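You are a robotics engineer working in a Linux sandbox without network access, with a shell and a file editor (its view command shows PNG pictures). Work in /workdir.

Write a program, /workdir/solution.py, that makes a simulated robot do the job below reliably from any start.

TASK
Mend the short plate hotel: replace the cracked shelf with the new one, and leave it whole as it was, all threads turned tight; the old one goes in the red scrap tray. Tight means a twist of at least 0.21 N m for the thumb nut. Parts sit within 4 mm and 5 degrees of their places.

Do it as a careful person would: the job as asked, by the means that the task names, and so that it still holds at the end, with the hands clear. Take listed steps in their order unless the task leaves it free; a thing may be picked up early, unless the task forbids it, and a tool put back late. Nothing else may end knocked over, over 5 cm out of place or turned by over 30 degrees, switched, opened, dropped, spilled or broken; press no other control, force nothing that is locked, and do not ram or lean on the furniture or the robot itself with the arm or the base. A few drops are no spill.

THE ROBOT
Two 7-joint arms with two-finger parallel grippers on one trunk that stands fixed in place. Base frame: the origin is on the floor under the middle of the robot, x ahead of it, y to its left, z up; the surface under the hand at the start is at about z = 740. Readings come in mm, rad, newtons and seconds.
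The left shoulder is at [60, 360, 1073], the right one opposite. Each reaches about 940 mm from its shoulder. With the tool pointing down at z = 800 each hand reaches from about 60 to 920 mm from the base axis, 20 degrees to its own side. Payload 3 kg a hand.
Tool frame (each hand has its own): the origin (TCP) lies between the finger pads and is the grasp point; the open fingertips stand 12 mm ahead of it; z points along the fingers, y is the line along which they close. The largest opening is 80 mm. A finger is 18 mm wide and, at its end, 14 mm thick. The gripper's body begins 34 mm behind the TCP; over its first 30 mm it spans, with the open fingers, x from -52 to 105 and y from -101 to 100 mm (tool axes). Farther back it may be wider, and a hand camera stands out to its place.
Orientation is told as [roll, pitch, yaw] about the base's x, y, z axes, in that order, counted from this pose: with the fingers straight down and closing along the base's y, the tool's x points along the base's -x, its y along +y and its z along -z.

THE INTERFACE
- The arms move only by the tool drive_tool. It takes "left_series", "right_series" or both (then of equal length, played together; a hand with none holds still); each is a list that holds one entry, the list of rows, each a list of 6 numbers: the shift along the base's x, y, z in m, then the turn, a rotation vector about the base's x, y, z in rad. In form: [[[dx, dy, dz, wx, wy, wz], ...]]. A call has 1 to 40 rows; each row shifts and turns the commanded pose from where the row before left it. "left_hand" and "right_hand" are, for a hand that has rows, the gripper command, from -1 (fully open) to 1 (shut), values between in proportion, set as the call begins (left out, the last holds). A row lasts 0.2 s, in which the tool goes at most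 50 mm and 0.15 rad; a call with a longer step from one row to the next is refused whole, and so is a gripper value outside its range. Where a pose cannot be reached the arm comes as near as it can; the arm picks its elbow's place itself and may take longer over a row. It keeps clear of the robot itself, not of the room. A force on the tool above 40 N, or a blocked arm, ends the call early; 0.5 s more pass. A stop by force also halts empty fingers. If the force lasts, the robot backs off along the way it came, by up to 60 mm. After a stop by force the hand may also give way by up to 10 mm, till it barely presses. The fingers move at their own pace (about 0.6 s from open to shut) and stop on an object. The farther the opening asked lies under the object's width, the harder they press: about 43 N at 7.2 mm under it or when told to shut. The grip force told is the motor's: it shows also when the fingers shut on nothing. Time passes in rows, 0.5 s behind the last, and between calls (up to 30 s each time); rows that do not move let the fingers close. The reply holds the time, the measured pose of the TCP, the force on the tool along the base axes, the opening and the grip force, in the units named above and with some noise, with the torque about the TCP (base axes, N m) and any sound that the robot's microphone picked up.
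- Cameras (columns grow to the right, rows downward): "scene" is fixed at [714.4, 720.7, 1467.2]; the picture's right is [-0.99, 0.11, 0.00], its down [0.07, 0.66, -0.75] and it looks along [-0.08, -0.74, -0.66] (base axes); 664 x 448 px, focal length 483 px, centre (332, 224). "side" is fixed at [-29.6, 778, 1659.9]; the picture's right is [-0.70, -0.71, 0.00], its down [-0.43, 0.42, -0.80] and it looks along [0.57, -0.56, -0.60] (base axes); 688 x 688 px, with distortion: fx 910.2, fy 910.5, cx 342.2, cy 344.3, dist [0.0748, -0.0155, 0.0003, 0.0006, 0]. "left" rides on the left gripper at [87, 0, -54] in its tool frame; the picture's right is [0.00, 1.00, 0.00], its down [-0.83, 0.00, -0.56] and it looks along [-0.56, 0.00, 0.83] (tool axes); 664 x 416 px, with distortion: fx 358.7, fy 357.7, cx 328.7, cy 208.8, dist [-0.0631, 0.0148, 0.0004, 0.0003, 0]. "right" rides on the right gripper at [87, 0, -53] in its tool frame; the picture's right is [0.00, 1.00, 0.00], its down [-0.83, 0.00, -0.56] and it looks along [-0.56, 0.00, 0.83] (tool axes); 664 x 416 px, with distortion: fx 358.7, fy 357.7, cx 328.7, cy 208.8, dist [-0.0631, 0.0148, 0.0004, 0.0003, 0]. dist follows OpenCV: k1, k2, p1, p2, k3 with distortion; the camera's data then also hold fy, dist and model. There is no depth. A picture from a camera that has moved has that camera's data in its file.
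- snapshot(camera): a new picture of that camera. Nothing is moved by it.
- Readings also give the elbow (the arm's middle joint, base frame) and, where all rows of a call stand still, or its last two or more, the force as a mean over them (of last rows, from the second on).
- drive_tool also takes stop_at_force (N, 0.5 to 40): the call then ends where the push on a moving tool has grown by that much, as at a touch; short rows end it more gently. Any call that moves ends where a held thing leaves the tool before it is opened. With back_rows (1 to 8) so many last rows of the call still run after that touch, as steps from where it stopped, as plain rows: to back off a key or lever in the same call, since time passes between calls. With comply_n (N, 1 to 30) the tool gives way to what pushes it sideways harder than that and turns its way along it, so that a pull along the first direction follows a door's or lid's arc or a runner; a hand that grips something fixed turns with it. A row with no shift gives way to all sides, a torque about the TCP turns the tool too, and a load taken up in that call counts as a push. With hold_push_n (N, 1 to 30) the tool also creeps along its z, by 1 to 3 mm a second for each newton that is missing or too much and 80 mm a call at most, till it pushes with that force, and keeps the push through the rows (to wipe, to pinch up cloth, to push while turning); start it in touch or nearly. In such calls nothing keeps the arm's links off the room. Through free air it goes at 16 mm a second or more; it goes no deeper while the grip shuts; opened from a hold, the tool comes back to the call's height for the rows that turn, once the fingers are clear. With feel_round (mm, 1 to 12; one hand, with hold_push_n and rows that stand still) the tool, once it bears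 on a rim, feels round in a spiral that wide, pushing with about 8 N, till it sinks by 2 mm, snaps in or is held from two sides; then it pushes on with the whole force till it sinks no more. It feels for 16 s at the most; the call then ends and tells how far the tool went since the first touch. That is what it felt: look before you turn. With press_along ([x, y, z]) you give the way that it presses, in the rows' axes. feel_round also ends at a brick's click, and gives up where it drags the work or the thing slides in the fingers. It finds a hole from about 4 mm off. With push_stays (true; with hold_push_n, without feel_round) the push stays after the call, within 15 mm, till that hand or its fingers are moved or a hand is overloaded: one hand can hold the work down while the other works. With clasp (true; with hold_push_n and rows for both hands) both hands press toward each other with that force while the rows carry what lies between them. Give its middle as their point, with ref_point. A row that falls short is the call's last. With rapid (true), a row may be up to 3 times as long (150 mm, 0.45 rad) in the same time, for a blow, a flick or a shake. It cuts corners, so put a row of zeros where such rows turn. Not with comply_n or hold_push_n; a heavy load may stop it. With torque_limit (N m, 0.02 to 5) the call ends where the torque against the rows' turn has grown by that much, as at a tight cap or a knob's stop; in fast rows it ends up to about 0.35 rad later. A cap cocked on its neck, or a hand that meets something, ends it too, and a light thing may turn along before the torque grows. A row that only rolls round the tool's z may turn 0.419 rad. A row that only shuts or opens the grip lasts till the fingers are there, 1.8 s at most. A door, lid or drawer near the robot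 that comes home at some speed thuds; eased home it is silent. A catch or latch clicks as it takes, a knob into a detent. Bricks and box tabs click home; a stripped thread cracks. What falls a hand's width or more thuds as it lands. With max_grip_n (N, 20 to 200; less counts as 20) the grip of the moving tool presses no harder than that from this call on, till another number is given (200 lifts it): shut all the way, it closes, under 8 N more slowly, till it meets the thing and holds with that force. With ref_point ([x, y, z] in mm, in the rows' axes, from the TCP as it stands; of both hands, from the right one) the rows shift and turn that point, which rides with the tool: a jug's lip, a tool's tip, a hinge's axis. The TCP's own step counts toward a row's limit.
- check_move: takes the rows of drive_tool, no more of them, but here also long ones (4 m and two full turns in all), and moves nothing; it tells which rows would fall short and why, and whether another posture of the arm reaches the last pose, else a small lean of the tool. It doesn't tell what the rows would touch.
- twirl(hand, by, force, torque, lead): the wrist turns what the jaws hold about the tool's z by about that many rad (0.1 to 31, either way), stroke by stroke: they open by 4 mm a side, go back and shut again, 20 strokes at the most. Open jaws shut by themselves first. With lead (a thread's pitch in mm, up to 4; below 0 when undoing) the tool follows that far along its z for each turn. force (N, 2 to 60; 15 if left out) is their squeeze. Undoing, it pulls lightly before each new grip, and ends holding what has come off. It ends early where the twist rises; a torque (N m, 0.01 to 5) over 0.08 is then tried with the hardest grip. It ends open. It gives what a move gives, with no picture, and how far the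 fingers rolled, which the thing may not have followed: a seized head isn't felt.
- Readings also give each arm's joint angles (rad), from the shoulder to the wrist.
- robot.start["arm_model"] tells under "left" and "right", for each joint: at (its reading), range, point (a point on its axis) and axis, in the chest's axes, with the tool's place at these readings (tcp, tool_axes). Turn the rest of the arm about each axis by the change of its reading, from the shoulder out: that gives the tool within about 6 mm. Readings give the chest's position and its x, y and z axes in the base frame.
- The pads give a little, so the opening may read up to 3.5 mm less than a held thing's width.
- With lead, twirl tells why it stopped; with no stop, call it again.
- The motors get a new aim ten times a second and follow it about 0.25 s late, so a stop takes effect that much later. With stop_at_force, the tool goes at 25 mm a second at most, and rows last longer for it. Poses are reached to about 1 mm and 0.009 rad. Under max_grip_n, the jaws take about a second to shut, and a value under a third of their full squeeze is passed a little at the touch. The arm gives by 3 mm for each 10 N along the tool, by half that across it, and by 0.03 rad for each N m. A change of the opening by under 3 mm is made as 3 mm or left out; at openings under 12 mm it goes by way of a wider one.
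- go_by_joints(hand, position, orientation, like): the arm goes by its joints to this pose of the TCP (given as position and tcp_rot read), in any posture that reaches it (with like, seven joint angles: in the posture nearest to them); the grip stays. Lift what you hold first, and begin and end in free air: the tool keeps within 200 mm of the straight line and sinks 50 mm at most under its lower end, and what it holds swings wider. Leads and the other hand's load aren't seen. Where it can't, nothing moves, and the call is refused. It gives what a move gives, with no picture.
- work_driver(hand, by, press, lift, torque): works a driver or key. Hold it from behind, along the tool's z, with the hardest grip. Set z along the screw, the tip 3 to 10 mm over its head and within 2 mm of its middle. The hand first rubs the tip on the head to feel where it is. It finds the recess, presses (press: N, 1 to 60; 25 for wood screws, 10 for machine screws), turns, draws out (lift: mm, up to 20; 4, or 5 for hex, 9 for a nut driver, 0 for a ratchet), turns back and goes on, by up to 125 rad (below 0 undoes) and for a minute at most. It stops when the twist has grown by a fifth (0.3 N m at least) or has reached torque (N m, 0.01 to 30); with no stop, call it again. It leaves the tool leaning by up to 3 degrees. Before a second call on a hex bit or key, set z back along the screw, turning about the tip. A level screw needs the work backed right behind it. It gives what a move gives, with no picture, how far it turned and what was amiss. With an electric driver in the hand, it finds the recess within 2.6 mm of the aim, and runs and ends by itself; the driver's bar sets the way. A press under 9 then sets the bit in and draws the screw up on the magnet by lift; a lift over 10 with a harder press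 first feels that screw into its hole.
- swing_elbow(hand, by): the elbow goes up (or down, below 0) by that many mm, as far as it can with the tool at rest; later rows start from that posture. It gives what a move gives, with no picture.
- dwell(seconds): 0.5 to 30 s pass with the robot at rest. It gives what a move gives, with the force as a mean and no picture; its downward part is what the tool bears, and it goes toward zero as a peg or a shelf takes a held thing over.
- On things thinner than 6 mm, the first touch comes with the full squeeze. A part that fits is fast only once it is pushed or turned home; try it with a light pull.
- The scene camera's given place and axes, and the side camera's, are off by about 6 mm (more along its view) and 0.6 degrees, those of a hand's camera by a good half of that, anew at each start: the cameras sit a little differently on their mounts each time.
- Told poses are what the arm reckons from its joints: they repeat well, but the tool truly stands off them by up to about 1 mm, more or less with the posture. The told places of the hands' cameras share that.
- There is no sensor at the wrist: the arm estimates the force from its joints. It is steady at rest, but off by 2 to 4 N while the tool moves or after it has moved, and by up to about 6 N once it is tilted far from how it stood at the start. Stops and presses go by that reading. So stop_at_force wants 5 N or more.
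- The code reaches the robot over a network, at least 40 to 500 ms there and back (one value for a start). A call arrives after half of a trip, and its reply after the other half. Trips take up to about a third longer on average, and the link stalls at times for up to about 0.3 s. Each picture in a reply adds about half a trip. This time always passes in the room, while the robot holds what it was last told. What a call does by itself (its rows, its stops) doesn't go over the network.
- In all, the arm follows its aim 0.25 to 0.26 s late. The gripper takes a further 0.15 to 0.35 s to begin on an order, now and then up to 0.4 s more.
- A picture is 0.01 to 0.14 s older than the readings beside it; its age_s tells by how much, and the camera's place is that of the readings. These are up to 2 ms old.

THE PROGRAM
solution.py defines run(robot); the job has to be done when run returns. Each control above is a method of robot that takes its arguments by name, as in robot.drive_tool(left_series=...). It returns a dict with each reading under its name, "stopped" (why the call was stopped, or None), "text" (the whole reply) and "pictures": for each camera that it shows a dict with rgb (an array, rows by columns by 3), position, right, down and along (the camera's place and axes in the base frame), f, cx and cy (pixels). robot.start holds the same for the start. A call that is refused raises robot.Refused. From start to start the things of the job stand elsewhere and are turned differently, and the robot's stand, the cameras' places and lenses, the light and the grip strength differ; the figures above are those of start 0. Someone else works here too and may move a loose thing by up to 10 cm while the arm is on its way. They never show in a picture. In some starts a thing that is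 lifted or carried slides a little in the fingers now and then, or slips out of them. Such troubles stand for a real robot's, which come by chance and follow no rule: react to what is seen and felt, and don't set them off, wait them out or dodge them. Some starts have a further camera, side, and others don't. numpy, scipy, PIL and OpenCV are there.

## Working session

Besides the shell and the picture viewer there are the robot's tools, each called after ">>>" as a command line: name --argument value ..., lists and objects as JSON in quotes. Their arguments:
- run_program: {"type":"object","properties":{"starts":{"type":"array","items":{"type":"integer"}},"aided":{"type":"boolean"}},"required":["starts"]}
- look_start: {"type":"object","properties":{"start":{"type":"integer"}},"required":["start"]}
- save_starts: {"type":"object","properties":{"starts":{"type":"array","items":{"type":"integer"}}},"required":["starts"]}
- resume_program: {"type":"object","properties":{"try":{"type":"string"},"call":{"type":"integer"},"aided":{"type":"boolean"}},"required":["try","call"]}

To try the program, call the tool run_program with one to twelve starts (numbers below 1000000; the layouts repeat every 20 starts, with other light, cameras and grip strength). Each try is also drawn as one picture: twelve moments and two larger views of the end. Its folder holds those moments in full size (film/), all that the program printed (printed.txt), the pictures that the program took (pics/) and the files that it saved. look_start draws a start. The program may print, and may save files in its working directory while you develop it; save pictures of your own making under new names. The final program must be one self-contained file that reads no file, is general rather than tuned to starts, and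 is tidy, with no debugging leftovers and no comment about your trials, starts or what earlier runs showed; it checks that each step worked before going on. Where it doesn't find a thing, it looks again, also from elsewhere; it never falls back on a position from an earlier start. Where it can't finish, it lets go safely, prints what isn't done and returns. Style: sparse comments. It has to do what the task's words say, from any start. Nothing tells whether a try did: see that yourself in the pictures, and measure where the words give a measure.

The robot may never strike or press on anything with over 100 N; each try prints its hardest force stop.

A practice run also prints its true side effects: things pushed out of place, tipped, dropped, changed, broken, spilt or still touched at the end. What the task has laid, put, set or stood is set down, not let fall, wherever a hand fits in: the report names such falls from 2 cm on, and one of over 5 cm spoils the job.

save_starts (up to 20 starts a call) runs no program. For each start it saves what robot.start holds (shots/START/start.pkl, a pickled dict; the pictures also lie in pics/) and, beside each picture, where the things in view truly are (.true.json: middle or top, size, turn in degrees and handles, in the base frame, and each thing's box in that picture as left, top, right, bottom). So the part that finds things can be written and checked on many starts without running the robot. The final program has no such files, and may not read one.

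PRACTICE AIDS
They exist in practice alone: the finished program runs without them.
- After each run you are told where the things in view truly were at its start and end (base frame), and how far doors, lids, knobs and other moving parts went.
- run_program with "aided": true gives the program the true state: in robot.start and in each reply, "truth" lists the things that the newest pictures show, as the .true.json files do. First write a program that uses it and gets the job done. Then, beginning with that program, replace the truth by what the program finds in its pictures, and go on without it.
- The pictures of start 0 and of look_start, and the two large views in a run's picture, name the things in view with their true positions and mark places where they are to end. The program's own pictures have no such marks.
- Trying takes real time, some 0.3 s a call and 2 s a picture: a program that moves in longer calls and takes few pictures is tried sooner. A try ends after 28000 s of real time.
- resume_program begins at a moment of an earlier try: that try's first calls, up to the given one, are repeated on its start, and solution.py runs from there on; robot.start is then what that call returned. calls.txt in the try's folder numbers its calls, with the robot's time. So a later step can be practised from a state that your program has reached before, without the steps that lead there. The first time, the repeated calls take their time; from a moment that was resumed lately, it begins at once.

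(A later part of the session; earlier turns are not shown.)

```bash
cd /workdir; cat vis.py
```

```text
"""Mends the short plate hotel: nut off, top shelf aside, cracked shelf to scrap, new shelf on, all back."""
import itertools
import math
from operator import itemgetter

import cv2
import numpy as np
from scipy.optimize import least_squares
from scipy.spatial.transform import Rotation

# Lengths are in mm. A shelf's frame lies under the middle of its hub, x toward the fork, z up.
TABLE_Z = 740.0
HUB, HUB_H = 18.0, 35.0
HOLE_X, HOLE_Y = 10.25, 7.25
NECK_H = 14.0
FORK_X0, FORK_X1, FORK_Y = 46.0, 186.0, 51.0
RIM, RIM_H = 5.0, 13.0
BAR_X, GAP_Y, FLOOR_H = 66.0, 24.0, 8.0
SHELF_MIDDLE = np.array([84.0, 0.0, 0.0])
NUT_R, NUT_H, NUT_BORE, COLLAR_R, COLLAR_H = 15.8, 19.0, 4.1, 10.5, 4.0
KNOB_HALF = (NUT_H - COLLAR_H) / 2
TOP_SHELF_Z = TABLE_Z + 20.0 + 3 * HUB_H
NUT_SEAT_Z = TOP_SHELF_Z + HUB_H
STUD_TOP_Z, THREAD_LENGTH = NUT_SEAT_Z + 14.5, 7.5
PITCH = 1.25
TRAY_SIZE, TRAY_H, TRAY_FLOOR = (250.0, 150.0), 30.0, 4.0
UP = np.array([0.0, 0.0, 1.0])
PALE, TEAL = 0, 1
UPRIGHT, ON_SIDE, ON_HEAD = range(3)


# ---------------------------------------------------------------- geometry

def rot(vector):
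    return Rotation.from_rotvec(vector).as_matrix()


def rotvec(matrix):
    return Rotation.from_matrix(matrix).as_rotvec()


def frame(position=(0, 0, 0), rotation=np.eye(3)):
    pose = np.eye(4)
    pose[:3, :3], pose[:3, 3] = rotation, position
    return pose


def flat(position, heading=0.0):
    return frame(position, rot(UP * heading))


def inverse(pose):
    return np.linalg.inv(pose)


def apply(pose, points):
    return np.asarray(points, float) @ pose[:3, :3].T + pose[:3, 3]


def nudge(pose, step):
    return pose @ frame(step[:3], rot(step[3:]))


def shifted(pose, offset):
    return frame(offset) @ pose


def difference(pose, other):
    relative = inverse(pose) @ other
    return np.r_[relative[:3, 3], rotvec(relative[:3, :3])]


def heading_of(pose):
    return math.atan2(pose[1, 0], pose[0, 0])


def tilt_of(pose):
    return math.acos(np.clip(pose[2, 2], -1, 1))


def levelled(pose, z):
    return flat((pose[0, 3], pose[1, 3], z), heading_of(pose))


def wrap(angle):
    return (angle + math.pi) % math.tau - math.pi


def at_height(pose, z):
    return frame((pose[0, 3], pose[1, 3], z), pose[:3, :3])


def distance(pose, other):
    return np.linalg.norm(pose[:3, 3] - other[:3, 3])


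def patch(low, high, spacing=6.0):
    xs, ys = (np.linspace(a, b, int((b - a) / spacing) + 2) for a, b in zip(low, high))
    return np.array([(x, y, 0.0) for x in xs for y in ys])


def skin(boxes, spacing):
    """Points all over the faces of the boxes, each (low corner, high corner)."""
    points = []
    for low, high in boxes:
        grid = np.array(list(itertools.product(*(np.linspace(a, b, int((b - a) / spacing) + 2)
                                                 for a, b in zip(low, high)))))
        points.append(grid[(np.isclose(grid, low) | np.isclose(grid, high)).any(1)])
    return np.vstack(points)


def clearance(points, boxes):
    """How near the points come to the boxes, each (pose, low corner, high corner)."""
    least = math.inf
    for pose, low, high in boxes:
        local = apply(inverse(pose), points)
        least = min(least, np.square(local - np.clip(local, low, high)).sum(1).min())
    return math.sqrt(least)


def hidden(eye, points, boxes):
    """Which points the boxes hide from the eye."""
    blocked = np.zeros(len(points), bool)
    for pose, low, high in boxes:
        back = inverse(pose)
        local = apply(back, points)
        rays = apply(back, eye) - local
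        rays[np.abs(rays) < 1e-9] = 1e-9
        a, b = (np.add(low, 0.05) - local) / rays, (np.add(high, -0.05) - local) / rays
        enter, leave = np.minimum(a, b).max(1), np.maximum(a, b).min(1)
        blocked |= (enter < leave) & (leave > 0) & (enter < 1)
    return blocked


# ---------------------------------------------------------------- pictures

def sample(image, pixels):
    grid = pixels.reshape(len(pixels), -1, 2).astype(np.float32)
    values = cv2.remap(image, grid[..., 0], grid[..., 1], cv2.INTER_LINEAR, borderMode=cv2.BORDER_REPLICATE)
    return values.reshape(pixels.shape[:-1] + image.shape[2:])


def blur(image, sigma):
    return cv2.GaussianBlur(image, (0, 0), sigma)


class View:
    """A picture with its camera. Colours are kept as log ratios, which shading hardly changes."""

    def __init__(self, picture, mount=np.eye(4), boxes=()):
        self.rgb = np.asarray(picture["rgb"])
        self.size = np.array(self.rgb.shape[1::-1])
        self.focal = np.array([picture["f"], picture.get("fy", picture["f"])])
        self.centre = np.array([picture["cx"], picture["cy"]]) - 0.5
        self.dist = np.array(picture.get("dist", np.zeros(5)), float)
        axes = np.array([picture["right"], picture["down"], picture["along"]], float).T
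        self.told = frame(picture["position"], rot(rotvec(axes)))
        self.pose = self.told @ mount
        self.boxes = list(boxes)
        red, green, blue = cv2.split(np.log(blur(self.rgb.astype(np.float32), 0.7) + 10))
        self.light = (red + green + blue) / 3
        self.warm = red - blue
        self.teal = (green + blue) / 2 - red
        self.features = np.dstack([self.light + 0.5 * self.warm, self.teal])

    @property
    def eye(self):
        return self.pose[:3, 3]

    def project(self, points):
        local = (points - self.eye) @ self.pose[:3, :3]
        depth = np.maximum(local[..., 2], 1e-3)
        x, y = np.clip(local[..., 0] / depth, -3, 3), np.clip(local[..., 1] / depth, -3, 3)
        k1, k2, p1, p2, k3 = self.dist
        r2 = np.minimum(x * x + y * y, 1.6)
        gain = 1 + r2 * (k1 + r2 * (k2 + r2 * k3))
        u = x * gain + 2 * p1 * x * y + p2 * (r2 + 2 * x * x)
        v = y * gain + p1 * (r2 + 2 * y * y) + 2 * p2 * x * y
        return np.stack([u, v], -1) * self.focal + self.centre

    def on_level(self, pixels, z):
        plain = (np.asarray(pixels, float).reshape(-1, 1, 2) - self.centre) / self.focal
        plain = cv2.undistortPoints(plain, np.eye(3), self.dist).reshape(-1, 2)
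        rays = np.c_[plain, np.ones(len(plain))] @ self.pose[:3, :3].T
        return self.eye + rays * ((z - self.eye[2]) / np.minimum(rays[:, 2], -0.05))[:, None]

    def shows(self, points, boxes=(), margin=3):
        pixels = self.project(points)
        inside = ((pixels > margin) & (pixels < self.size - 1 - margin)).all(-1)
        return inside & ~hidden(self.eye, points, self.boxes + list(boxes))

    def blobs(self, mask, least):
        mask = cv2.morphologyEx(mask.astype(np.uint8), cv2.MORPH_OPEN, np.ones((3, 3), np.uint8))
        contours = cv2.findContours(mask, cv2.RETR_EXTERNAL, cv2.CHAIN_APPROX_NONE)[0]
        hulls = [cv2.convexHull(c).reshape(-1, 2) for c in contours if cv2.contourArea(c) >= least]
        return sorted(hulls, key=cv2.contourArea, reverse=True)


class Plan:
    """A view's picture laid out on a level plane around a point."""
    CELL = 2.0

    def __init__(self, view, z, around, half=400):
        self.corner = np.array(around[:2], float) - half
        steps = np.arange(0, 2 * half, self.CELL)
        x, y = np.meshgrid(self.corner[0] + steps, self.corner[1] + steps)
        self.points = np.dstack([x, y, np.full_like(x, z)])
        self.pixels = view.project(self.points)
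        self.seen = view.shows(self.points.reshape(-1, 3)).reshape(x.shape)

    def cells(self, points):
        return (points[..., :2] - self.corner) / self.CELL


# ---------------------------------------------------------------- fitting known shapes to edges

def shelf_outline():
    inner, lip = FORK_Y - RIM, FORK_X1 - RIM
    chains = [
        (HUB_H, 2.0, [(HUB, HUB), (-HUB, HUB), (-HUB, -HUB), (HUB, -HUB), (HUB, HUB)]),
        (HUB_H, 1.5, [(HOLE_X, HOLE_Y), (HOLE_X, -HOLE_Y), (-HOLE_X, -HOLE_Y), (-HOLE_X, HOLE_Y), (HOLE_X, HOLE_Y)]),
        (FLOOR_H, 4.0, [(lip, -GAP_Y), (BAR_X, -GAP_Y), (BAR_X, GAP_Y), (lip, GAP_Y)]),
        (RIM_H, 6.0, [(lip, -GAP_Y), (lip, -inner), (FORK_X0 + RIM, -inner), (FORK_X0 + RIM, inner),
                      (lip, inner), (lip, GAP_Y)]),
        (RIM_H, 3.5, [(FORK_X1, GAP_Y), (FORK_X1, FORK_Y), (FORK_X0, FORK_Y), (FORK_X0, HUB)]),
        (RIM_H, 3.5, [(FORK_X0, -HUB), (FORK_X0, -FORK_Y), (FORK_X1, -FORK_Y), (FORK_X1, -GAP_Y)]),
        (NECK_H, 3.0, [(FORK_X0, HUB), (HUB, HUB)]),
        (NECK_H, 3.0, [(HUB, -HUB), (FORK_X0, -HUB)]),
    ]
    rows = []
    for z, spacing, corners in chains:
        for a, b in zip(corners, corners[1:]):
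            a, b = np.array([*a, z]), np.array([*b, z])
            length = np.linalg.norm(b - a)
            way = (b - a) / length
            for s in np.linspace(1.5, length - 1.5, int((length - 3) / spacing) + 1):
                rows.append([*(a + way * s), *np.cross(way, UP), PALE])
    return np.array(rows)


# A shape gives rows of (point, direction across the edge toward its weaker side, feature) and its solid boxes.
SHELF_EDGES = shelf_outline()
SHELF_BOXES = [((-HUB, -HUB, 0), (HUB, HUB, HUB_H)), ((HUB, -HUB, 0), (FORK_X0, HUB, NECK_H)),
               ((FORK_X0, -FORK_Y, 0), (FORK_X0 + RIM, FORK_Y, RIM_H)),
               ((FORK_X0, FORK_Y - RIM, 0), (FORK_X1, FORK_Y, RIM_H)),
               ((FORK_X0, -FORK_Y, 0), (FORK_X1, RIM - FORK_Y, RIM_H))]
SHELF_BULK = SHELF_BOXES[:2] + [((FORK_X0, -FORK_Y, 0), (FORK_X1, FORK_Y, RIM_H))]
NUT_BULK = [((-NUT_R, -NUT_R, 0), (NUT_R, NUT_R, NUT_H))]


def shelf_shape(eye):
    return SHELF_EDGES, SHELF_BOXES


def hub_shape(eye):
    return SHELF_EDGES[SHELF_EDGES[:, 2] == HUB_H], SHELF_BOXES


def nut_shape(eye):
    rows = []
    for i, angle in enumerate(np.linspace(0, math.tau, 60, endpoint=False)):
        out = np.array([math.cos(angle), math.sin(angle), 0.0])
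        facing = out @ (eye - out * NUT_R) / np.linalg.norm(eye)
        if facing < 0.02:
            rows.append([*(out * NUT_R + UP * NUT_H), *out, TEAL])
        else:
            rows.append([*(out * NUT_R + UP * COLLAR_H), *out, TEAL])
            if facing > 0.15:
                rows.append([*(out * NUT_R + UP * NUT_H), *out, PALE])
        if i % 3 == 0:
            rows.append([*(out * NUT_BORE + UP * NUT_H), *-out, PALE])
    return np.array(rows), []


def hotel_shape(eye):
    nut = nut_shape(eye - UP * HUB_H)[0]
    nut[:, 2] += HUB_H
    cover = (np.eye(4), (-NUT_R, -NUT_R, HUB_H + COLLAR_H), (NUT_R, NUT_R, HUB_H + NUT_H))
    return np.vstack([SHELF_EDGES[~hidden(eye, SHELF_EDGES[:, :3], [cover])], nut]), SHELF_BOXES


def visible_edges(view, shape, pose):
    edges, boxes = shape(apply(inverse(pose), view.eye))
    edges = edges[view.shows(apply(pose, edges[:, :3]), [(pose, *box) for box in boxes])]
    points, outward = edges[:, :3], edges[:, 3:6]
    pixels = view.project(apply(pose, points))
    along = view.project(apply(pose, points + 0.3 * np.cross(UP, outward))) - pixels
    normals = along[:, ::-1] * (1, -1) / (np.linalg.norm(along, axis=1, keepdims=True) + 1e-9)
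    normals *= np.sign(((view.project(apply(pose, points + 0.3 * outward)) - pixels) * normals).sum(1))[:, None]
    return points, pixels, normals, edges[:, 6] == TEAL


def edge_hits(view, pixels, normals, teal, reach):
    """Offset along each normal to the likeliest falling edge, and that edge's weight."""
    offsets = np.arange(-reach - 1.5, reach + 1.6, 0.5)
    aside = (normals[:, ::-1] * (1, -1))[:, None, None] * np.array([-2, 0, 2])[:, None]
    grid = pixels[:, None, None] + normals[:, None, None] * offsets[:, None, None] + aside
    values = sample(view.features, grid).mean(2)
    profile = np.where(teal[:, None], values[..., TEAL], values[..., PALE])
    fall = profile[:, :-4] - profile[:, 4:]
    before, middle, after, offsets = fall[:, :-2], fall[:, 1:-1], fall[:, 2:], offsets[3:-3]
    merit = np.sqrt(np.maximum(middle, 0)) * np.exp(-0.5 * (offsets / reach) ** 2)
    merit *= (middle >= before) & (middle > after)
    best = np.arange(len(merit)), merit.argmax(1)
    a, b, c = before[best], middle[best], after[best]
    offset = offsets[best[1]] + np.clip(0.25 * (a - c) / np.minimum(a - 2 * b + c, -1e-6), -0.3, 0.3)
    return offset, np.clip((b - 0.015) / 0.04, 0, 1) * (merit[best] > 0)


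def refine(view, shape, pose, guess, spread):
    """Pulls the pose onto the edges. Returns it with the share and the number of edge points that match."""
    steps = np.diag([0.05] * 3 + [0.0005] * 3)
    for reach in (5, 4, 3, 2.5, 2, 2):
        points, pixels, normals, teal = visible_edges(view, shape, pose)
        if len(points) < 25:
            return pose, 0.0, 0.0
        offset, weight = edge_hits(view, pixels, normals, teal, reach)
        slope = np.array([((view.project(apply(nudge(pose, s), points)) - pixels) * normals).sum(1) / s.sum()
                          for s in steps]).T
        prior, drift, step = 1 / np.square(spread), difference(guess, pose), np.zeros(6)
        for scale in (reach, reach / 2, reach / 4):
            robust = weight / (1 + ((offset - slope @ step) / scale) ** 2)
            step = np.linalg.solve(slope.T * robust @ slope + np.diag(prior), slope.T @ (robust * offset) - prior * drift)
        pose = nudge(pose, step)
    matched = (weight * np.exp(-0.5 * ((offset - slope @ step) / 0.9) ** 2)).sum()
    return pose, matched / len(points), matched


def fit(view, shape, guess, spread, tries=2500, keep=5):
    """The best pose within about the spread (3 shifts, 3 turns, in the thing's axes) and its share of matches."""
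    points, _, normals, teal = (part[::2] for part in visible_edges(view, shape, guess))
    if len(points) < 12:
        return guess, 0.0
    steps = np.random.default_rng(0).uniform(-1.5, 1.5, (tries, 6)) * spread
    steps[0] = 0
    moved = points @ rot(steps[:, 3:]).transpose(0, 2, 1) + steps[:, None, :3]
    pixels = view.project(apply(guess, moved))
    soft = blur(view.features, 2.0)
    fall = sample(soft, pixels - 3 * normals) - sample(soft, pixels + 3 * normals)
    score = np.tanh(np.where(teal, fall[..., TEAL], fall[..., PALE]) / 0.12).mean(1)
    seeds = [0, *np.argsort(-score)[:keep]]
    results = [refine(view, shape, nudge(guess, steps[i]), guess, spread) for i in seeds]
    return max(results, key=lambda result: result[1] * result[2])[:2]


def calibrate(sightings):
    """From (told camera pose, thing in the camera's frame): the camera's true seat and the thing's pose."""
    start = sightings[0][0] @ sightings[0][1]
    hub_top = frame(UP * HUB_H)

    def residuals(x):
        mount, thing = nudge(np.eye(4), x[:6]), nudge(start, x[6:])
        errors = [difference(thing @ hub_top, told @ mount @ seen @ hub_top) / ([0.4] * 3 + [0.005] * 3)
                  for told, seen in sightings]
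        return np.concatenate([*errors, x[:6] / ([3.0] * 3 + [0.006] * 3)])

    result = least_squares(residuals, np.zeros(12), x_scale=([1.0] * 3 + [0.01] * 3) * 2, loss="soft_l1")
    return nudge(np.eye(4), result.x[:6]), nudge(start, result.x[6:]), np.abs(result.fun[:-6]).max()


# ---------------------------------------------------------------- finding things

ON_TABLE = np.array([4.0, 4.0, 3.0, 0.01, 0.01, 0.05])
PROPPED = np.array([10.0, 10.0, 12.0, 0.22, 0.14, 0.07])


def teal_mask(view):
    return view.teal > np.median(view.teal) + 0.3


def teal_spots(view, z, leeway=1.6):
    """Places where a teal blob would have the nut's size if its middle stood at that height."""
    spots = []
    for hull in view.blobs(teal_mask(view), 30):
        moments = cv2.moments(hull)
        spot = view.on_level(np.array([moments["m10"], moments["m01"]]) / moments["m00"], z)[0]
        depth = (spot - view.eye) @ view.pose[:3, 2]
        if 1 / leeway < cv2.minEnclosingCircle(hull)[1] * depth / view.focal[0] / NUT_R / 1.1 < leeway:
            spots.append(spot)
    return spots


def knob_overlap(view, seen, middle, axis):
    """How well the teal that was seen fits a nut with its knob's middle there and its top along the axis."""
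    across = np.linalg.svd(axis[None])[2][1:]
    angles = np.linspace(0, math.tau, 32, endpoint=False)
    ring = np.c_[np.cos(angles), np.sin(angles)] @ across
    facing = (view.eye - middle) @ axis
    solids = [(NUT_R, (-KNOB_HALF, KNOB_HALF), 1)]
    if facing < -KNOB_HALF:
        solids.append((COLLAR_R, (-KNOB_HALF, -KNOB_HALF - COLLAR_H), 0))
    drawn = np.zeros(seen.shape, np.uint8)
    for radius, ends, teal in solids:
        pixels = view.project(np.vstack([middle + ring * radius + axis * end for end in ends]))
        cv2.fillConvexPoly(drawn, cv2.convexHull(np.rint(pixels * 16).astype(np.int32)), teal, shift=4)
    u, v = np.maximum(view.project(middle).astype(int) - 45, 0)
    drawn, seen = drawn[v:v + 90, u:u + 90] > 0, seen[v:v + 90, u:u + 90]
    return (drawn & seen).sum() / max((drawn | seen).sum(), 1)


def find_nut(first, second):
    """From two views: how the nut lies, and a level pose under it with x toward its top. Else None."""
    lies = [(UPRIGHT, UP, NUT_H - KNOB_HALF), (ON_HEAD, -UP, KNOB_HALF)]
    lies += [(ON_SIDE, rot(UP * heading)[:, 0], NUT_R) for heading in np.arange(0, math.tau, 0.1)]
    masks = [teal_mask(first), teal_mask(second)]
    best = 0.5, None
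    for a, b in itertools.product(*(teal_spots(view, TABLE_Z + 60, 2.2) for view in (first, second))):
        rays = np.array([a - first.eye, second.eye - b]).T
        s, t = np.linalg.lstsq(rays, second.eye - first.eye, rcond=None)[0]
        ends = first.eye + s * rays[:, 0], second.eye - t * rays[:, 1]
        middle = np.mean(ends, 0)
        if np.linalg.norm(ends[0] - ends[1]) > 10 or not TABLE_Z - 5 < middle[2] < STUD_TOP_Z + 25:
            continue
        for lie, axis, height in lies:
            score = np.mean([knob_overlap(*seen, axis) for seen in zip((first, second), masks, ends)])
            if score > best[0]:
                best = score, (lie, flat(middle - UP * height, math.atan2(axis[1], axis[0])))
    return best[1]


def find_hotel(view):
    """The top shelf's pose, with the share of matches. The leaflet's drawn nuts have no shelf under them."""
    best = None, 0.0
    soft = blur(view.features[..., PALE], 1.5)
    for spot in teal_spots(view, NUT_SEAT_Z + 12):
        guesses = [flat((spot[0], spot[1], TOP_SHELF_Z), h) for h in np.arange(0, math.tau, 0.04)]
        scores = []
        for guess in guesses:
            _, pixels, normals, _ = visible_edges(view, shelf_shape, guess)
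            scores.append(len(pixels) and np.tanh((sample(soft, pixels - 2 * normals) -
                                                   sample(soft, pixels + 2 * normals)) / 0.12).sum())
        found = fit(view, hotel_shape, guesses[int(np.argmax(scores))], np.array([5, 5, 6, 0.015, 0.015, 0.06]), 1000, 3)
        if found[1] > best[1]:
            best = found
    return best


def find_shelves(view, around, z=TABLE_Z):
    """The poses of the shelves that lie at that height, flat or propped up on something."""
    plan = Plan(view, z + 11, around)
    image = blur(sample(view.features[..., PALE], plan.pixels), 1.0)
    slopes = [cv2.Sobel(image, cv2.CV_32F, *order, scale=0.25) for order in ((1, 0), (0, 1))]
    gain = plan.seen / np.sqrt(slopes[0] ** 2 + slopes[1] ** 2 + 0.06 ** 2)
    slopes = [(slope * gain).astype(np.float32) for slope in slopes]
    edges = SHELF_EDGES[SHELF_EDGES[:, 2] < HUB_H]
    score, headings, half = np.zeros_like(image), np.zeros_like(image), 60
    for heading in np.arange(0, math.tau, math.radians(4)):
        turn = rot(UP * heading)
        cells = np.rint((edges[:, :3] - SHELF_MIDDLE) @ turn.T / plan.CELL).astype(int) + half
        total = 0
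        for slope, outward in zip(slopes, (edges[:, 3:6] @ turn.T).T):
            kernel = np.zeros((2 * half + 1, 2 * half + 1), np.float32)
            np.add.at(kernel, (cells[:, 1], cells[:, 0]), -outward / len(edges))
            total = total + cv2.filter2D(slope, -1, kernel, borderType=cv2.BORDER_CONSTANT)
        headings[total > score] = heading
        score = np.maximum(score, total)
    found = []
    for _ in range(6):
        _, peak, _, (column, row) = cv2.minMaxLoc(score)
        if peak < 0.12:
            break
        guess = flat((*plan.points[row, column, :2], z), headings[row, column]) @ frame(-SHELF_MIDDLE)
        pose, share = fit(view, shelf_shape, guess, ON_TABLE, 600, 2)
        if share < 0.7:
            propped = fit(view, shelf_shape, shifted(guess, UP * 14), PROPPED, 30000, 12)
            pose, share = propped if propped[1] > share + 0.08 else (pose, share)
        cv2.circle(score, (column, row), 40 if share > 0.8 else 15, 0, -1)
        if share > 0.55 and view.shows(apply(pose, SHELF_EDGES[:, :3])).mean() > 0.4:
            found.append((pose, share))
    middles = [pose @ frame(SHELF_MIDDLE) for pose, _ in found]
    return [pose for (pose, share), middle in zip(found, middles) if -25 < pose[2, 3] - z < 50 and
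            not any(better > share and distance(middle, other) < 80 for (_, better), other in zip(found, middles))]


def warmth(view, points):
    points = points[view.shows(points)]
    return np.median(sample(view.warm, view.project(points))) if len(points) else np.nan


def is_yellowed(view, pose):
    deck = np.vstack([patch((70, y), (175, y + 12)) for y in (-40, 28)]) + UP * FLOOR_H
    return warmth(view, apply(pose, deck)) > np.median(view.warm) + 0.24


def find_tray(view):
    """The pose of the tray's floor, x along its length."""
    for hull in view.blobs(-view.teal > np.median(-view.teal) + 0.4, 600)[:2]:
        outlines = [view.on_level(hull, TABLE_Z + h)[:, :2].astype(np.float32) for h in (4, TRAY_H)]
        area, common = cv2.intersectConvexConvex(*map(cv2.convexHull, outlines))
        if area <= 0:
            continue
        middle, sides, angle = cv2.minAreaRect(common)
        if np.abs(np.subtract(sorted(sides, reverse=True), TRAY_SIZE)).max() < 14:
            return flat((*middle, TABLE_Z + TRAY_FLOOR), math.radians(angle + 90 * (sides[0] < sides[1])))
    return None


class Room:
    """How far each place on the table is from anything but bare, seen table."""

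    def __init__(self, view, around, without=()):
        self.plan = plan = Plan(view, TABLE_Z, around, 500)
        soft = blur(view.features, 1.6)
        slope = np.hypot(*(cv2.Sobel(soft, cv2.CV_32F, *order, scale=0.125) for order in ((1, 0), (0, 1)))).max(2)
        tint = np.abs(soft[..., TEAL] - np.median(view.teal))
        bare = (plan.seen & (sample(slope, plan.pixels) < 0.018) & (sample(tint, plan.pixels) < 0.25)).astype(np.uint8)
        for points in without:
            shadow = np.vstack([points, view.on_level(view.project(points + UP * HUB_H), TABLE_Z)])
            hull = cv2.convexHull(np.rint(plan.cells(shadow)).astype(np.int32))
            cv2.fillConvexPoly(bare, hull, 1)
            cv2.polylines(bare, [hull], True, 1, 10)
        _, labels, stats, _ = cv2.connectedComponentsWithStats(1 - bare)
        bare[(stats[:, cv2.CC_STAT_AREA] < 12)[labels]] = 1
        self.free = cv2.distanceTransform(np.pad(bare, 1), cv2.DIST_L2, 5)[1:-1, 1:-1] * plan.CELL

    def clutter(self, points, margin=15.0):
        return float(np.maximum(1 - sample(self.free, self.plan.cells(points)) / margin, 0).mean())
```

```bash
cd /workdir; sed -n 350,632p job.py
```

```text
        def open_up(arm):
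            if arm.load:
                arm.move(at_height(arm.pose, TABLE_Z + 14), stop_at_force=6)
                arm.release(arm.load.grip.opening)
            elif arm.width < 40 and arm.pose[2, 3] < CRUISE_Z - 30:
                arm.grip(46)

        for arm, action in itertools.product((self.left, self.right), (park, open_up, Arm.rise)):
            try:
                action(arm)
            except (Trouble, self.robot.Refused) as trouble:
                print(f"Letting go: {trouble}.")

    # ------------------------------------------------------------ places

    def place(self, along, out, z):
        """A pose by the hotel: along its forks from the post, and out toward the robot."""
        return at_height(self.hotel @ frame((along, out, 0)), z)

    def by_hotel(self, pose):
        return apply(inverse(self.hotel), pose[:3, 3])[:2]

    def on_post(self, part):
        return (part.pose is not None and np.linalg.norm(self.by_hotel(part.pose)) < 8
                and part.pose[2, 3] > CARRY_Z and part.lie == UPRIGHT)

    def is_parked(self, part):
        if part.spot is None or part.lie != UPRIGHT or tilt_of(part.pose) > 0.01:
            return False
        turn = 0 if part is self.nut else wrap(heading_of(part.pose) - heading_of(part.spot))
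        return distance(part.pose, part.spot) < 15 and abs(turn) < 0.15

    def is_scrapped(self):
        corners = apply(inverse(self.tray) @ self.cracked.pose, SHELF_PATCH)
        return (np.abs(corners).max(0) < (*np.divide(TRAY_SIZE, 2), 10)).all()

    def obstacles(self, but):
        """The hotel, the wall, the tray's sides and the other parts, as boxes."""
        table = self.place(0, 0, TABLE_Z)
        half = np.divide(TRAY_SIZE, 2)
        boxes = [(table, (-30, -FORK_Y, 0), (FORK_X1, FORK_Y, 8)),
                 (table, (-HOLE_X, -HOLE_Y, 0), (HOLE_X, HOLE_Y, STUD_TOP_Z - TABLE_Z)),
                 (table, (2 * WALL_ALONG, -999, 0), (WALL_ALONG, 999, 999))]
        boxes += [(table, low, np.add(high, UP * (MIDDLE_SHELF_Z - HUB_H - TABLE_Z))) for low, high in SHELF_BULK]
        for turn, (x, y) in zip(np.arange(4) * math.pi / 2, (half, half[::-1]) * 2):
            boxes.append((self.tray @ flat((0, 0, -TRAY_FLOOR), turn), (x - 4, -y, 0), (x, y, TRAY_H)))
        return boxes + [(part.pose, *box) for part in (self.nut, *self.shelves)
                        if part is not but and part.pose is not None for box in part.bulk]

    def serves(self, arm, tool):
        """Whether the arm reaches there and stays clear of the other, waiting one."""
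        along = self.by_hotel(tool)[0]
        return arm.reaches(tool) and (along < 220 if arm is self.right else along > -80)

    def make_way(self, arm):
        """Takes the other arm out of this one's way."""
        other, spot = (self.left, (560, 130)) if arm is self.right else (self.right, (-230, 20))
        waiting = self.place(*spot, SURVEY_Z) @ hand_pose((0, 0, 0), ALONG[0])
        if distance(other.pose, waiting) > 20:
            other.travel(waiting)

    def choose_spot(self, part, like=None):
        """Looks for bare table to put the part on."""
        like = like or part
        self.make_way(self.right)
        view = self.right.survey(self.place(-70, 190, 0)[:3, 3])
        own = [] if self.on_post(part) else [apply(part.pose, skin(part.bulk, 30))]
        room = Room(view, self.hotel[:3, 3], own)

        def cost(place):
            cramped = np.linalg.norm(apply(self.hotel, place)[:2] - self.right.shoulder) < NEAREST + 28
            clutter = room.clutter(apply(self.hotel, like.ground + place))
            return 2000 * (clutter + cramped) + np.linalg.norm(place - like.liked)

        part.spot = self.place(*min([like.liked, *like.places], key=cost)[:2], TABLE_Z)
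        return part.spot

    # ------------------------------------------------------------ looking

    def fixed_views(self):
        return [View(self.robot.snapshot(camera=name)["pictures"][name]) for name in self.fixed_cameras]

    def search_hotel(self):
        def views():
            yield self.right.look()
            yield from self.fixed_views()
            yield self.left.look()
            for point in ((700, -150), (520, -150), (700, -350)):
                yield self.right.survey(point)

        for view in views():
            pose, share = find_hotel(view)
            if share > 0.42:
                return levelled(pose, TOP_SHELF_Z)
        raise Trouble("the hotel is not to be seen")

    def find_hotel(self):
        """Finds the hotel, and from three close views of it how the right hand's camera truly sits."""
        arm = self.right
        self.hotel = self.search_hotel()
        arm.wall_y = self.hotel[1, 3] + WALL_ALONG
        self.make_way(arm)
        rough, share = find_hotel(arm.survey(self.hotel[:3, 3] + (60, 0, 0)))
        if share < 0.42 or abs(rough[2, 3] - TOP_SHELF_Z) > 20:
            raise Trouble("the hotel is not where it seemed to be")
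        sightings = []
        for tool in (hand_pose((0, 0, 100), ALONG[0]), hand_pose((0, 0, 100), -0.1),
                     hand_pose((-35, 0, 85), math.pi, FULL_LEAN)):
            arm.glide(levelled(rough, TOP_SHELF_Z) @ tool)
            view = arm.look()
            pose, share = fit(view, hotel_shape, rough, np.array([7, 7, 6, 0.015, 0.015, 0.02]), 6000)
            if share < 0.42:
                raise Trouble("the top shelf doesn't show clearly")
            sightings.append((view.told, inverse(view.pose) @ pose))
        mount, pose, misfit = calibrate(sightings)
        if misfit > 6 or abs(pose[2, 3] - TOP_SHELF_Z) > 6:
            raise Trouble("the views of the hotel don't agree")
        arm.mount, arm.wall_y, self.hotel = mount, pose[1, 3] + WALL_ALONG, levelled(pose, TOP_SHELF_Z)
        for part, z in ((self.nut, NUT_SEAT_Z), (self.top, TOP_SHELF_Z), (self.cracked, MIDDLE_SHELF_Z)):
            part.pose = at_height(self.hotel, z)
        self.find_tray()

    def find_tray(self):
        self.make_way(self.right)
        for along, out in ((-200, -20), (-200, 90), (-120, 0), (-280, 0)):
            tray = find_tray(self.right.survey(self.place(along, out, 0)[:3, 3]))
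            if tray is not None:
                turned = abs(wrap(heading_of(tray) - heading_of(self.hotel))) > math.pi / 2
                self.tray = tray @ flat((0, 0, 0), math.pi * turned)
                return
        raise Trouble("the scrap tray is not to be seen")

    def sight(self, arm, part, guess):
        """The part's pose in a close view, None if it isn't there. A level guess gives the height."""
        view, level = arm.look(), tilt_of(guess) < 0.01
        for spread, tries in ((NEAR, 2500), (NEAR * (3, 3, 1, 1, 1, 3), 12000)):
            pose, share = part.match(view, guess, spread * np.r_[1, 1, np.full(3, 1 if level else 2.5), 1], tries)
            if share > 0.5 and not level:
                return pose
            if share > 0.5 and abs(pose[2, 3] - guess[2, 3]) < 12 and tilt_of(pose) < 0.09:
                return levelled(pose, guess[2, 3])
        return None

    def resting(self, pose):
        """The pose, laid exactly on the table or the tray's floor if it is that near."""
        in_tray = (np.abs(apply(inverse(self.tray), pose[:3, 3])[:2]) < np.divide(TRAY_SIZE, 2)).all()
        floor = TABLE_Z + TRAY_FLOOR * in_tray
        return levelled(pose, floor) if tilt_of(pose) < 0.05 and pose[2, 3] < floor + 11 else pose

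    def last_seen(self, part):
        """The middle of where the part was; for the new shelf at first, the table beyond the forks."""
        if part.pose is None:
            return self.place(330, 20, TABLE_Z)
        return part.pose @ frame(SHELF_MIDDLE * (part is not self.nut))

    def candidates(self, view, part):
        """Poses off the post that may be the part's, the nearest first. Like shelves are told apart by place."""
        near = self.last_seen(part)
        if part is self.nut:
            return sorted(map(frame, teal_spots(view, TABLE_Z + 12)), key=lambda pose: distance(pose, near))
        rival = {self.top: self.new, self.new: self.top}.get(part)
        levels = [TABLE_Z] + [MIDDLE_SHELF_Z - 10] * int(abs(self.by_hotel(near)[1]) < 2 * FORK_Y)
        found = []
        for pose in itertools.chain(*(find_shelves(view, near[:3, 3], z) for z in levels)):
            middle = pose @ frame(SHELF_MIDDLE)
            stacked = np.linalg.norm(self.by_hotel(pose)) < 14
            taken = rival and not self.on_post(rival) and distance(middle, self.last_seen(rival)) < distance(middle, near) / 2
            if is_yellowed(view, pose) == (part is self.cracked) and not stacked and not taken:
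                found.append((distance(middle, near), self.resting(pose)))
        return [pose for _, pose in sorted(found, key=itemgetter(0))]

    def find_on_post(self, part):
        """A shelf that was let go on the post may be seated, or stuck higher up."""
        self.make_way(self.right)
        self.right.travel(self.place(0, 0, CRUISE_Z + 20) @ hand_pose((0, 0, 0), ALONG[0]), opening=80)
        seat = TOP_SHELF_Z if part is self.top else MIDDLE_SHELF_Z
        view = self.right.look()
        found = [part.match(view, at_height(self.hotel, z), NEAR) for z in np.arange(seat, STUD_TOP_Z, 9)]
        pose, share = max(found, key=itemgetter(1))
        if share < 0.5 or np.linalg.norm(self.by_hotel(pose)) > 8 or pose[2, 3] < seat - 8:
            return False
        part.pose = levelled(pose, seat if pose[2, 3] < seat + 5 else pose[2, 3])
        return True

    def find_near(self, part, hint):
        arm = self.left if self.by_hotel(hint)[0] > 180 else self.right
        self.make_way(arm)
        if part is not self.nut:
            poses = self.candidates(arm.survey(hint[:3, 3]), part)
            part.pose = poses[0] if poses else part.pose
            return bool(poses)
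        z = np.clip(hint[2, 3] + 160, CRUISE_Z, SURVEY_Z)
        found = find_nut(*(arm.survey(hint[:3, 3] + offset, z) for offset in ((0, -45, 0), (90, 45, 0))))
        if found:
            part.lie, pose = found
            part.pose = self.resting(pose if part.lie == ON_SIDE else flat(pose[:3, 3], heading_of(self.hotel)))
        return bool(found)

    def find(self, part):
        """Looks where the part was, then where the other cameras see its like, then all over the table."""
        near = self.last_seen(part)

        def hints():
            yield near
            for view in self.fixed_views():
                for pose in self.candidates(view, part)[:2]:
                    if np.abs(self.by_hotel(pose) - (80, 50)).max() < 520:
                        yield pose @ frame(SHELF_MIDDLE * (part is not self.nut))
            yield from (self.place(along, out, TABLE_Z) for along in (0, -230, 230, 420) for out in (200, 0))

        by_post = part in self.shelves and part.pose is not None and np.linalg.norm(self.by_hotel(part.pose)) < 40
        if not (by_post and self.find_on_post(part) or any(self.find_near(part, hint) for hint in hints())):
            raise Trouble(f"the {part.name} is not to be seen")

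    def measure_load(self, arm):
        """Looks how the part sits in the fingers, where it may have slid."""
        part = arm.load
        if not part.shows_in_hand:
            return part.pose
        view, tool = arm.look(), shifted(arm.pose, part.bias)
        pose, share = part.match(view, tool @ part.held, IN_HAND)
        if share < 0.5:
            slides = [frame((0, 0, down), rot([0, turn, 0])) for down in (0, 6, 12) for turn in np.arange(-0.5, 0.55, 0.1)]
            slid = max((part.match(view, tool @ slide @ part.held, IN_HAND, 800) for slide in slides), key=itemgetter(1))
            pose, share = slid if slid[1] > max(share + 0.1, 0.5) else (pose, share)
        if share < 0.35:
            raise Trouble(f"the {part.name} doesn't show in the fingers")
        part.held = inverse(tool) @ pose
        part.pose = arm.pose @ part.held
        return part.pose

    # ------------------------------------------------------------ planning

    def aim(self, part, grip, goal):
        """The round nut may be put down at any heading: the hand takes the one it has room for."""
        return goal @ flat((0, 0, 0), math.pi - grip.yaw) if part is self.nut else goal

    def best_grip(self, part, goal):
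        """The arm and grip that leave the wrist and the hand room at both ends; None if there is none."""
        boxes, best = self.obstacles(part), (math.inf, None)
        for grip in sorted(nut_grips(part.lie) if part is self.nut else SHELF_GRIPS, key=lambda grip: grip.cost):
            if grip.cost > best[0]:
                break
            ends = [part.pose @ grip.tool, self.aim(part, grip, goal) @ grip.tool]
            points = np.vstack([apply(shifted(tool, UP * rise), hand_skin(opening))
                                for tool, opening in zip(ends, (grip.opening, grip.width + 10))
                                for rise in (0, 30, 70, 120)])
            gap = clearance(points, boxes)
            if gap < 2.5 or points[:, 2].min() < TABLE_Z + 0.3:
                continue
            beyond = max(LEAFLET_OUT - apply(inverse(self.hotel), points)[:, 1].min(), 0)
            for arm in (self.right, self.left):
                wrist = min(min(1.9 - angle, angle + 3.3) for angle in map(arm.wrist_angle, ends))
                cost = (grip.cost + 3 * max(1 - gap / 10, 0) + 2 * max(1 - wrist / 0.4, 0) + beyond / 60 +
                        2 * part.failed.count((arm, grip.yaw, grip.lean)))
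                if wrist > 0 and cost < best[0] and all(self.serves(arm, tool) for tool in ends):
                    best = cost, (arm, grip)
        return best[1]

    def routes(self, start, goal, z):
        """Ways from above the start to above the goal, by a lane in front of the hotel at that height."""
        first, last = (levelled(pose, max(z, OVER_POST_Z if pose[2, 3] > CARRY_Z - 15 else pose[2, 3] + 20))
                       for pose in (start, goal))
        (a0, o0), (a1, o1) = self.by_hotel(first), self.by_hotel(last)
        yield [first, at_height(last, first[2, 3]), last]
        for lane, d0, d1 in itertools.product((o0, o1, 120, 150, 185, 220), (0, -70, 70), (0, -70, 45)):
            enter, leave = self.place(a0 + d0, lane, z)[:3, 3], self.place(a1 + d1, lane, z)[:3, 3]
            enter, turned, leave = frame(enter, first[:3, :3]), frame(enter, last[:3, :3]), frame(leave, last[:3, :3])
            way = [at_height(enter, first[2, 3]), enter, turned, leave, at_height(leave, last[2, 3])]
            yield [first, *way, last]
            if abs(wrap(heading_of(first) - heading_of(last))) > 0.2:
                yield [first, *way[:2], *way[3:], last]

    def route(self, arm, start, goal):
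        """The clear way for the load that is short, low and mostly over bare table."""
        part = arm.load
        boxes, tool, load = self.obstacles(part), inverse(part.held), skin(part.bulk, 14)
        body = np.vstack([hand_skin(part.grip.width), apply(part.held, load)])
        shadow = load[load[:, 2] == 0]

        def steps(route):
            tools = [pose @ tool for pose in route]
            return [pose for p, q in zip(tools, tools[1:])
```

```bash
cd /workdir; cat dev.py; cat ctx.sh summ.sh; ls runs | tail -20; sh summ.sh 027; . ./ctx.sh; ctx runs/027_start24 1 30 30 200
```

```text
# ---- development logging (not part of the final program)
np.set_printoptions(precision=1, suppress=True, linewidth=200)
def _p(pose):
    if pose is None: return 'None'
    return f"{pose[:3,3]} h{math.degrees(heading_of(pose)):.1f} t{math.degrees(tilt_of(pose)):.1f}"
_T = {}; _J = []
_call = Arm.call
def _logged(self, control, **a):
    try:
        return _call(self, control, **a)
    finally:
        r = self.reply
        ex = [l.replace('(right hand)','').replace('the force on the tool','F')[:70] for l in r['text'].split('\n') if not l.startswith(('left', 'right', 'chest', 'time_s', 'taken', 'strokes', 'stops so far'))]
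        if control != 'snapshot':
            _J.append(dict(side=self.side, control=control, a=a, q=self.read('joint angles'), pose=self.pose.tolist(), elbow=self.read('elbow'), t=r['time_s']))
            print(f"    {self.side[0]} {r['time_s']:.0f} {control[:5]} {self.pose[:3,3]} y{yaw_of(self.pose):.2f} F{self.read('wrist_force')} M{self.read('moment')[2]:.2f} w{self.width} q{self.read('joint angles')[0]:.1f},{self.read('joint angles')[2]:.1f},{self.read('joint angles')[6]:.2f} e{self.read('elbow')[1]:.0f}",
                  ' '.join(f'{k[-5:]}={v if isinstance(v, list) else round(v, 2)}' for k, v in a.items() if 'series' not in k and k != 'hand'), ex or '')
        elif ex: print('    snap', ex)
Arm.call = _logged
def _trace(cls, name, show=None):
    f = getattr(cls, name)
    def g(self, *a, **k):
        if not show: print('>', name, *[getattr(x, 'name', getattr(x, 'side', '')) for x in a])
        r = f(self, *a, **k)
        try:
            if show and show(self, r, *a) is not None: print('  =', name, show(self, r, *a))
        except Exception as e: print('  logger', e)
        return r
    setattr(cls, name, g)
for _n in 'find_hotel find take carry leave relocate unstack remove_nut remove_top scrap fit_shelf start_nut tighten let_go tip_nut park check_scrap'.split(): _trace(Job, _n)
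_trace(Part, 'match', lambda s, r, v, g, *a: None if len(a) == 2 and a[1] == 800 else f"{s.name} {_p(r[0])} share {r[1]:.2f} moved {difference(g, r[0])[:3]}")
_trace(Job, 'choose_spot', lambda s, r, p, *a: f"{p.name} {(inverse(s.hotel) @ r)[:2,3]} hotel {_p(s.hotel)} mount {s.right.mount[:3,3]}")
_trace(Job, 'find_tray', lambda s, r: _p(s.tray))
_trace(Job, 'candidates', lambda s, r, *a: [_p(x) for x in r])
_trace(Job, 'best_grip', lambda s, r, *a: r and f"{r[0].side} {r[1].tool[:3,3]} yaw {r[1].yaw:.2f} lean {r[1].lean} open {r[1].opening}")
_trace(Job, 'route', lambda s, r, *a: ' '.join(f'{s.by_hotel(x)[0]:.0f},{s.by_hotel(x)[1]:.0f},{x[2,3]-740:.0f},{math.degrees(heading_of(x)):.0f}' for x in r))
_trace(Job, 'held_twist', lambda s, r: f'{r:.2f}')
_trace(Job, 'find_near', lambda s, r, p, h: f'{r} lie {p.lie} {_p(p.pose)}')

class _Robot:
    def __init__(self, robot): self._r = robot
    def __getattr__(self, n): return getattr(self._r, n)
    def snapshot(self, **a):
        r = self._r.snapshot(**a)
        for t in r.get('truth', []):
            if 'centre' in t and t['name'] != 'leaflet':
                key = (t['name'], tuple(np.round(np.array(t['centre']) / 2)), t['tilt'] // 2)
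                if key not in _T: _T[key] = 1; print('      T', t['name'], t['centre'], t['yaw'], t['tilt'])
        return r
_print = print
_lines = []
def print(*a):
    line = ' '.join(map(str, a)); _lines.append(line)
    if not line.startswith((' ', '>')): _print(line[:200])
def run(robot):
    try:
        Job(_Robot(robot)).run()
    except Exception:
        import traceback
        _lines.append(traceback.format_exc()); _print('CRASH', traceback.format_exc()[-300:])
    finally:
        import json; json.dump(_J, open('joints.json', 'w'))
        open('log.txt', 'w').write('\n'.join(_lines) + '\n')
_trace(Job, 'measure_load', lambda s, r, arm: f"slid {difference(inverse(arm.load.grip.tool), arm.load.held) * [1,1,1,57.3,57.3,57.3]}")
ctx () 
{ 
    n=$(grep -n "Trying" runs/$1/log.txt | sed -n "$2p" | cut -d: -f1);
    sed -n "$((n-$3)),$((n+$4))p" runs/$1/log.txt | sed -e "s/'right_hand': //; s/'left_hand': //; s/999999*//g; s/000000*//g" | cut -c1-${5:-170}
}
# usage: sh summ.sh 023
for d in runs/$1_start*; do python3 - $d <<'P'
import json,sys,re
d=sys.argv[1]; J=json.load(open(d+'/joints.json')); L=open(d+'/log.txt').read()
h=re.search(r'hotel \[ *([-\d.]+) +([-\d.]+)',L); wall=float(h[2])-427 if h else 0
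R=[j for j in J if j['side']=='right']
print(d[5:],'post',h and (round(float(h[1])),round(float(h[2]))),'elbow gap',round(min(j['elbow'][1] for j in R)-wall),'max|q3|',round(max(abs(j['q'][2]) for j in R),1),'swings',sum(j['control']=='swing_elbow' for j in J),'joints',sum(j['control']=='go_by_joints' for j in J),'leant',L.count('leant'),'twist',re.findall(r'held_twist ([-\d.]+)',L),'grips',[(a[0],b,c) for a,b,c in re.findall(r'best_grip (\w+) \[.*\] yaw ([-\d.]+) lean ([-\d.]+)',L)])
P
done
023_start15
023_start24
023_start33
023_start34
023_start8
023_start9
024_start16
024_start24
024_start29
024_start4
024_start8
024_start9
025_start16
026_start16
027_start16
027_start2
027_start24
027_start4
027_start7
027_start9
027_start16 post (575, -105) elbow gap 136 max|q3| 0.9 swings 0 joints 3 leant 0 twist ['0.32'] grips [('r', '-1.57', '0'), ('r', '-1.57', '-0.3'), ('r', '-1.57', '-0.3')]
027_start2 post (625, -105) elbow gap 141 max|q3| 0.9 swings 0 joints 1 leant 0 twist ['0.58'] grips [('r', '-1.57', '0'), ('l', '1.57', '0')]
027_start24 post (575, -104) elbow gap 149 max|q3| 0.9 swings 0 joints 0 leant 0 twist [] grips []
027_start4 post (574, -104) elbow gap 135 max|q3| 1.0 swings 0 joints 2 leant 0 twist ['0.21', '0.49'] grips [('r', '-1.57', '0'), ('r', '-1.57', '0'), ('r', '-1.57', '0'), ('l', '-1.57', '0')]
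027_start7 post (575, -155) elbow gap 139 max|q3| 1.2 swings 0 joints 4 leant 0 twist ['0.31'] grips [('r', '-1.57', '0'), ('l', '-1.57', '0'), ('r', '-1.57', '0.35')]
027_start9 post (574, -104) elbow gap 133 max|q3| 0.9 swings 0 joints 2 leant 0 twist ['0.40'] grips [('r', '-1.57', '0'), ('l', '3.14', '0')]grep: runs/runs/027_start24/log.txt: No such file or directory
sed: invalid option -- '3'
Usage: sed [OPTION]... {script-only-if-no-other-script} [input-file]...

  -n, --quiet, --silent
                 suppress automatic printing of pattern space
      --debug
                 annotate program execution
  -e script, --expression=script
                 add the script to the commands to be executed
  -f script-file, --file=script-file
                 add the contents of script-file to the commands to be executed
  --follow-symlinks
                 follow symlinks when processing in place
  -i[SUFFIX], --in-place[=SUFFIX]
                 edit files in place (makes backup if SUFFIX supplied)
  -l N, --line-length=N
                 specify the desired line-wrap length for the 'l' command
  --posix
                 disable all GNU extensions.
  -E, -r, --regexp-extended
                 use extended regular expressions in the script
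                 (for portability use POSIX -E).
  -s, --separate
                 consider files as separate rather than as a single,
                 continuous long stream.
      --sandbox
                 operate in sandbox mode (disable e/r/w commands).
  -u, --unbuffered
                 load minimal amounts of data from the input files and flush
                 the output buffers more often
  -z, --null-data
                 separate lines by NUL characters
      --help     display this help and exit
      --version  output version information and exit

If no -e, --expression, -f, or --file option is given, then the first
non-option argument is taken as the sed script to interpret.  All
remaining arguments are names of input files; if no input files are
specified, then the standard input is read.

GNU sed home page: <https://www.gnu.org/software/sed/>.
General help using GNU software: <https://www.gnu.org/gethelp/>.
```

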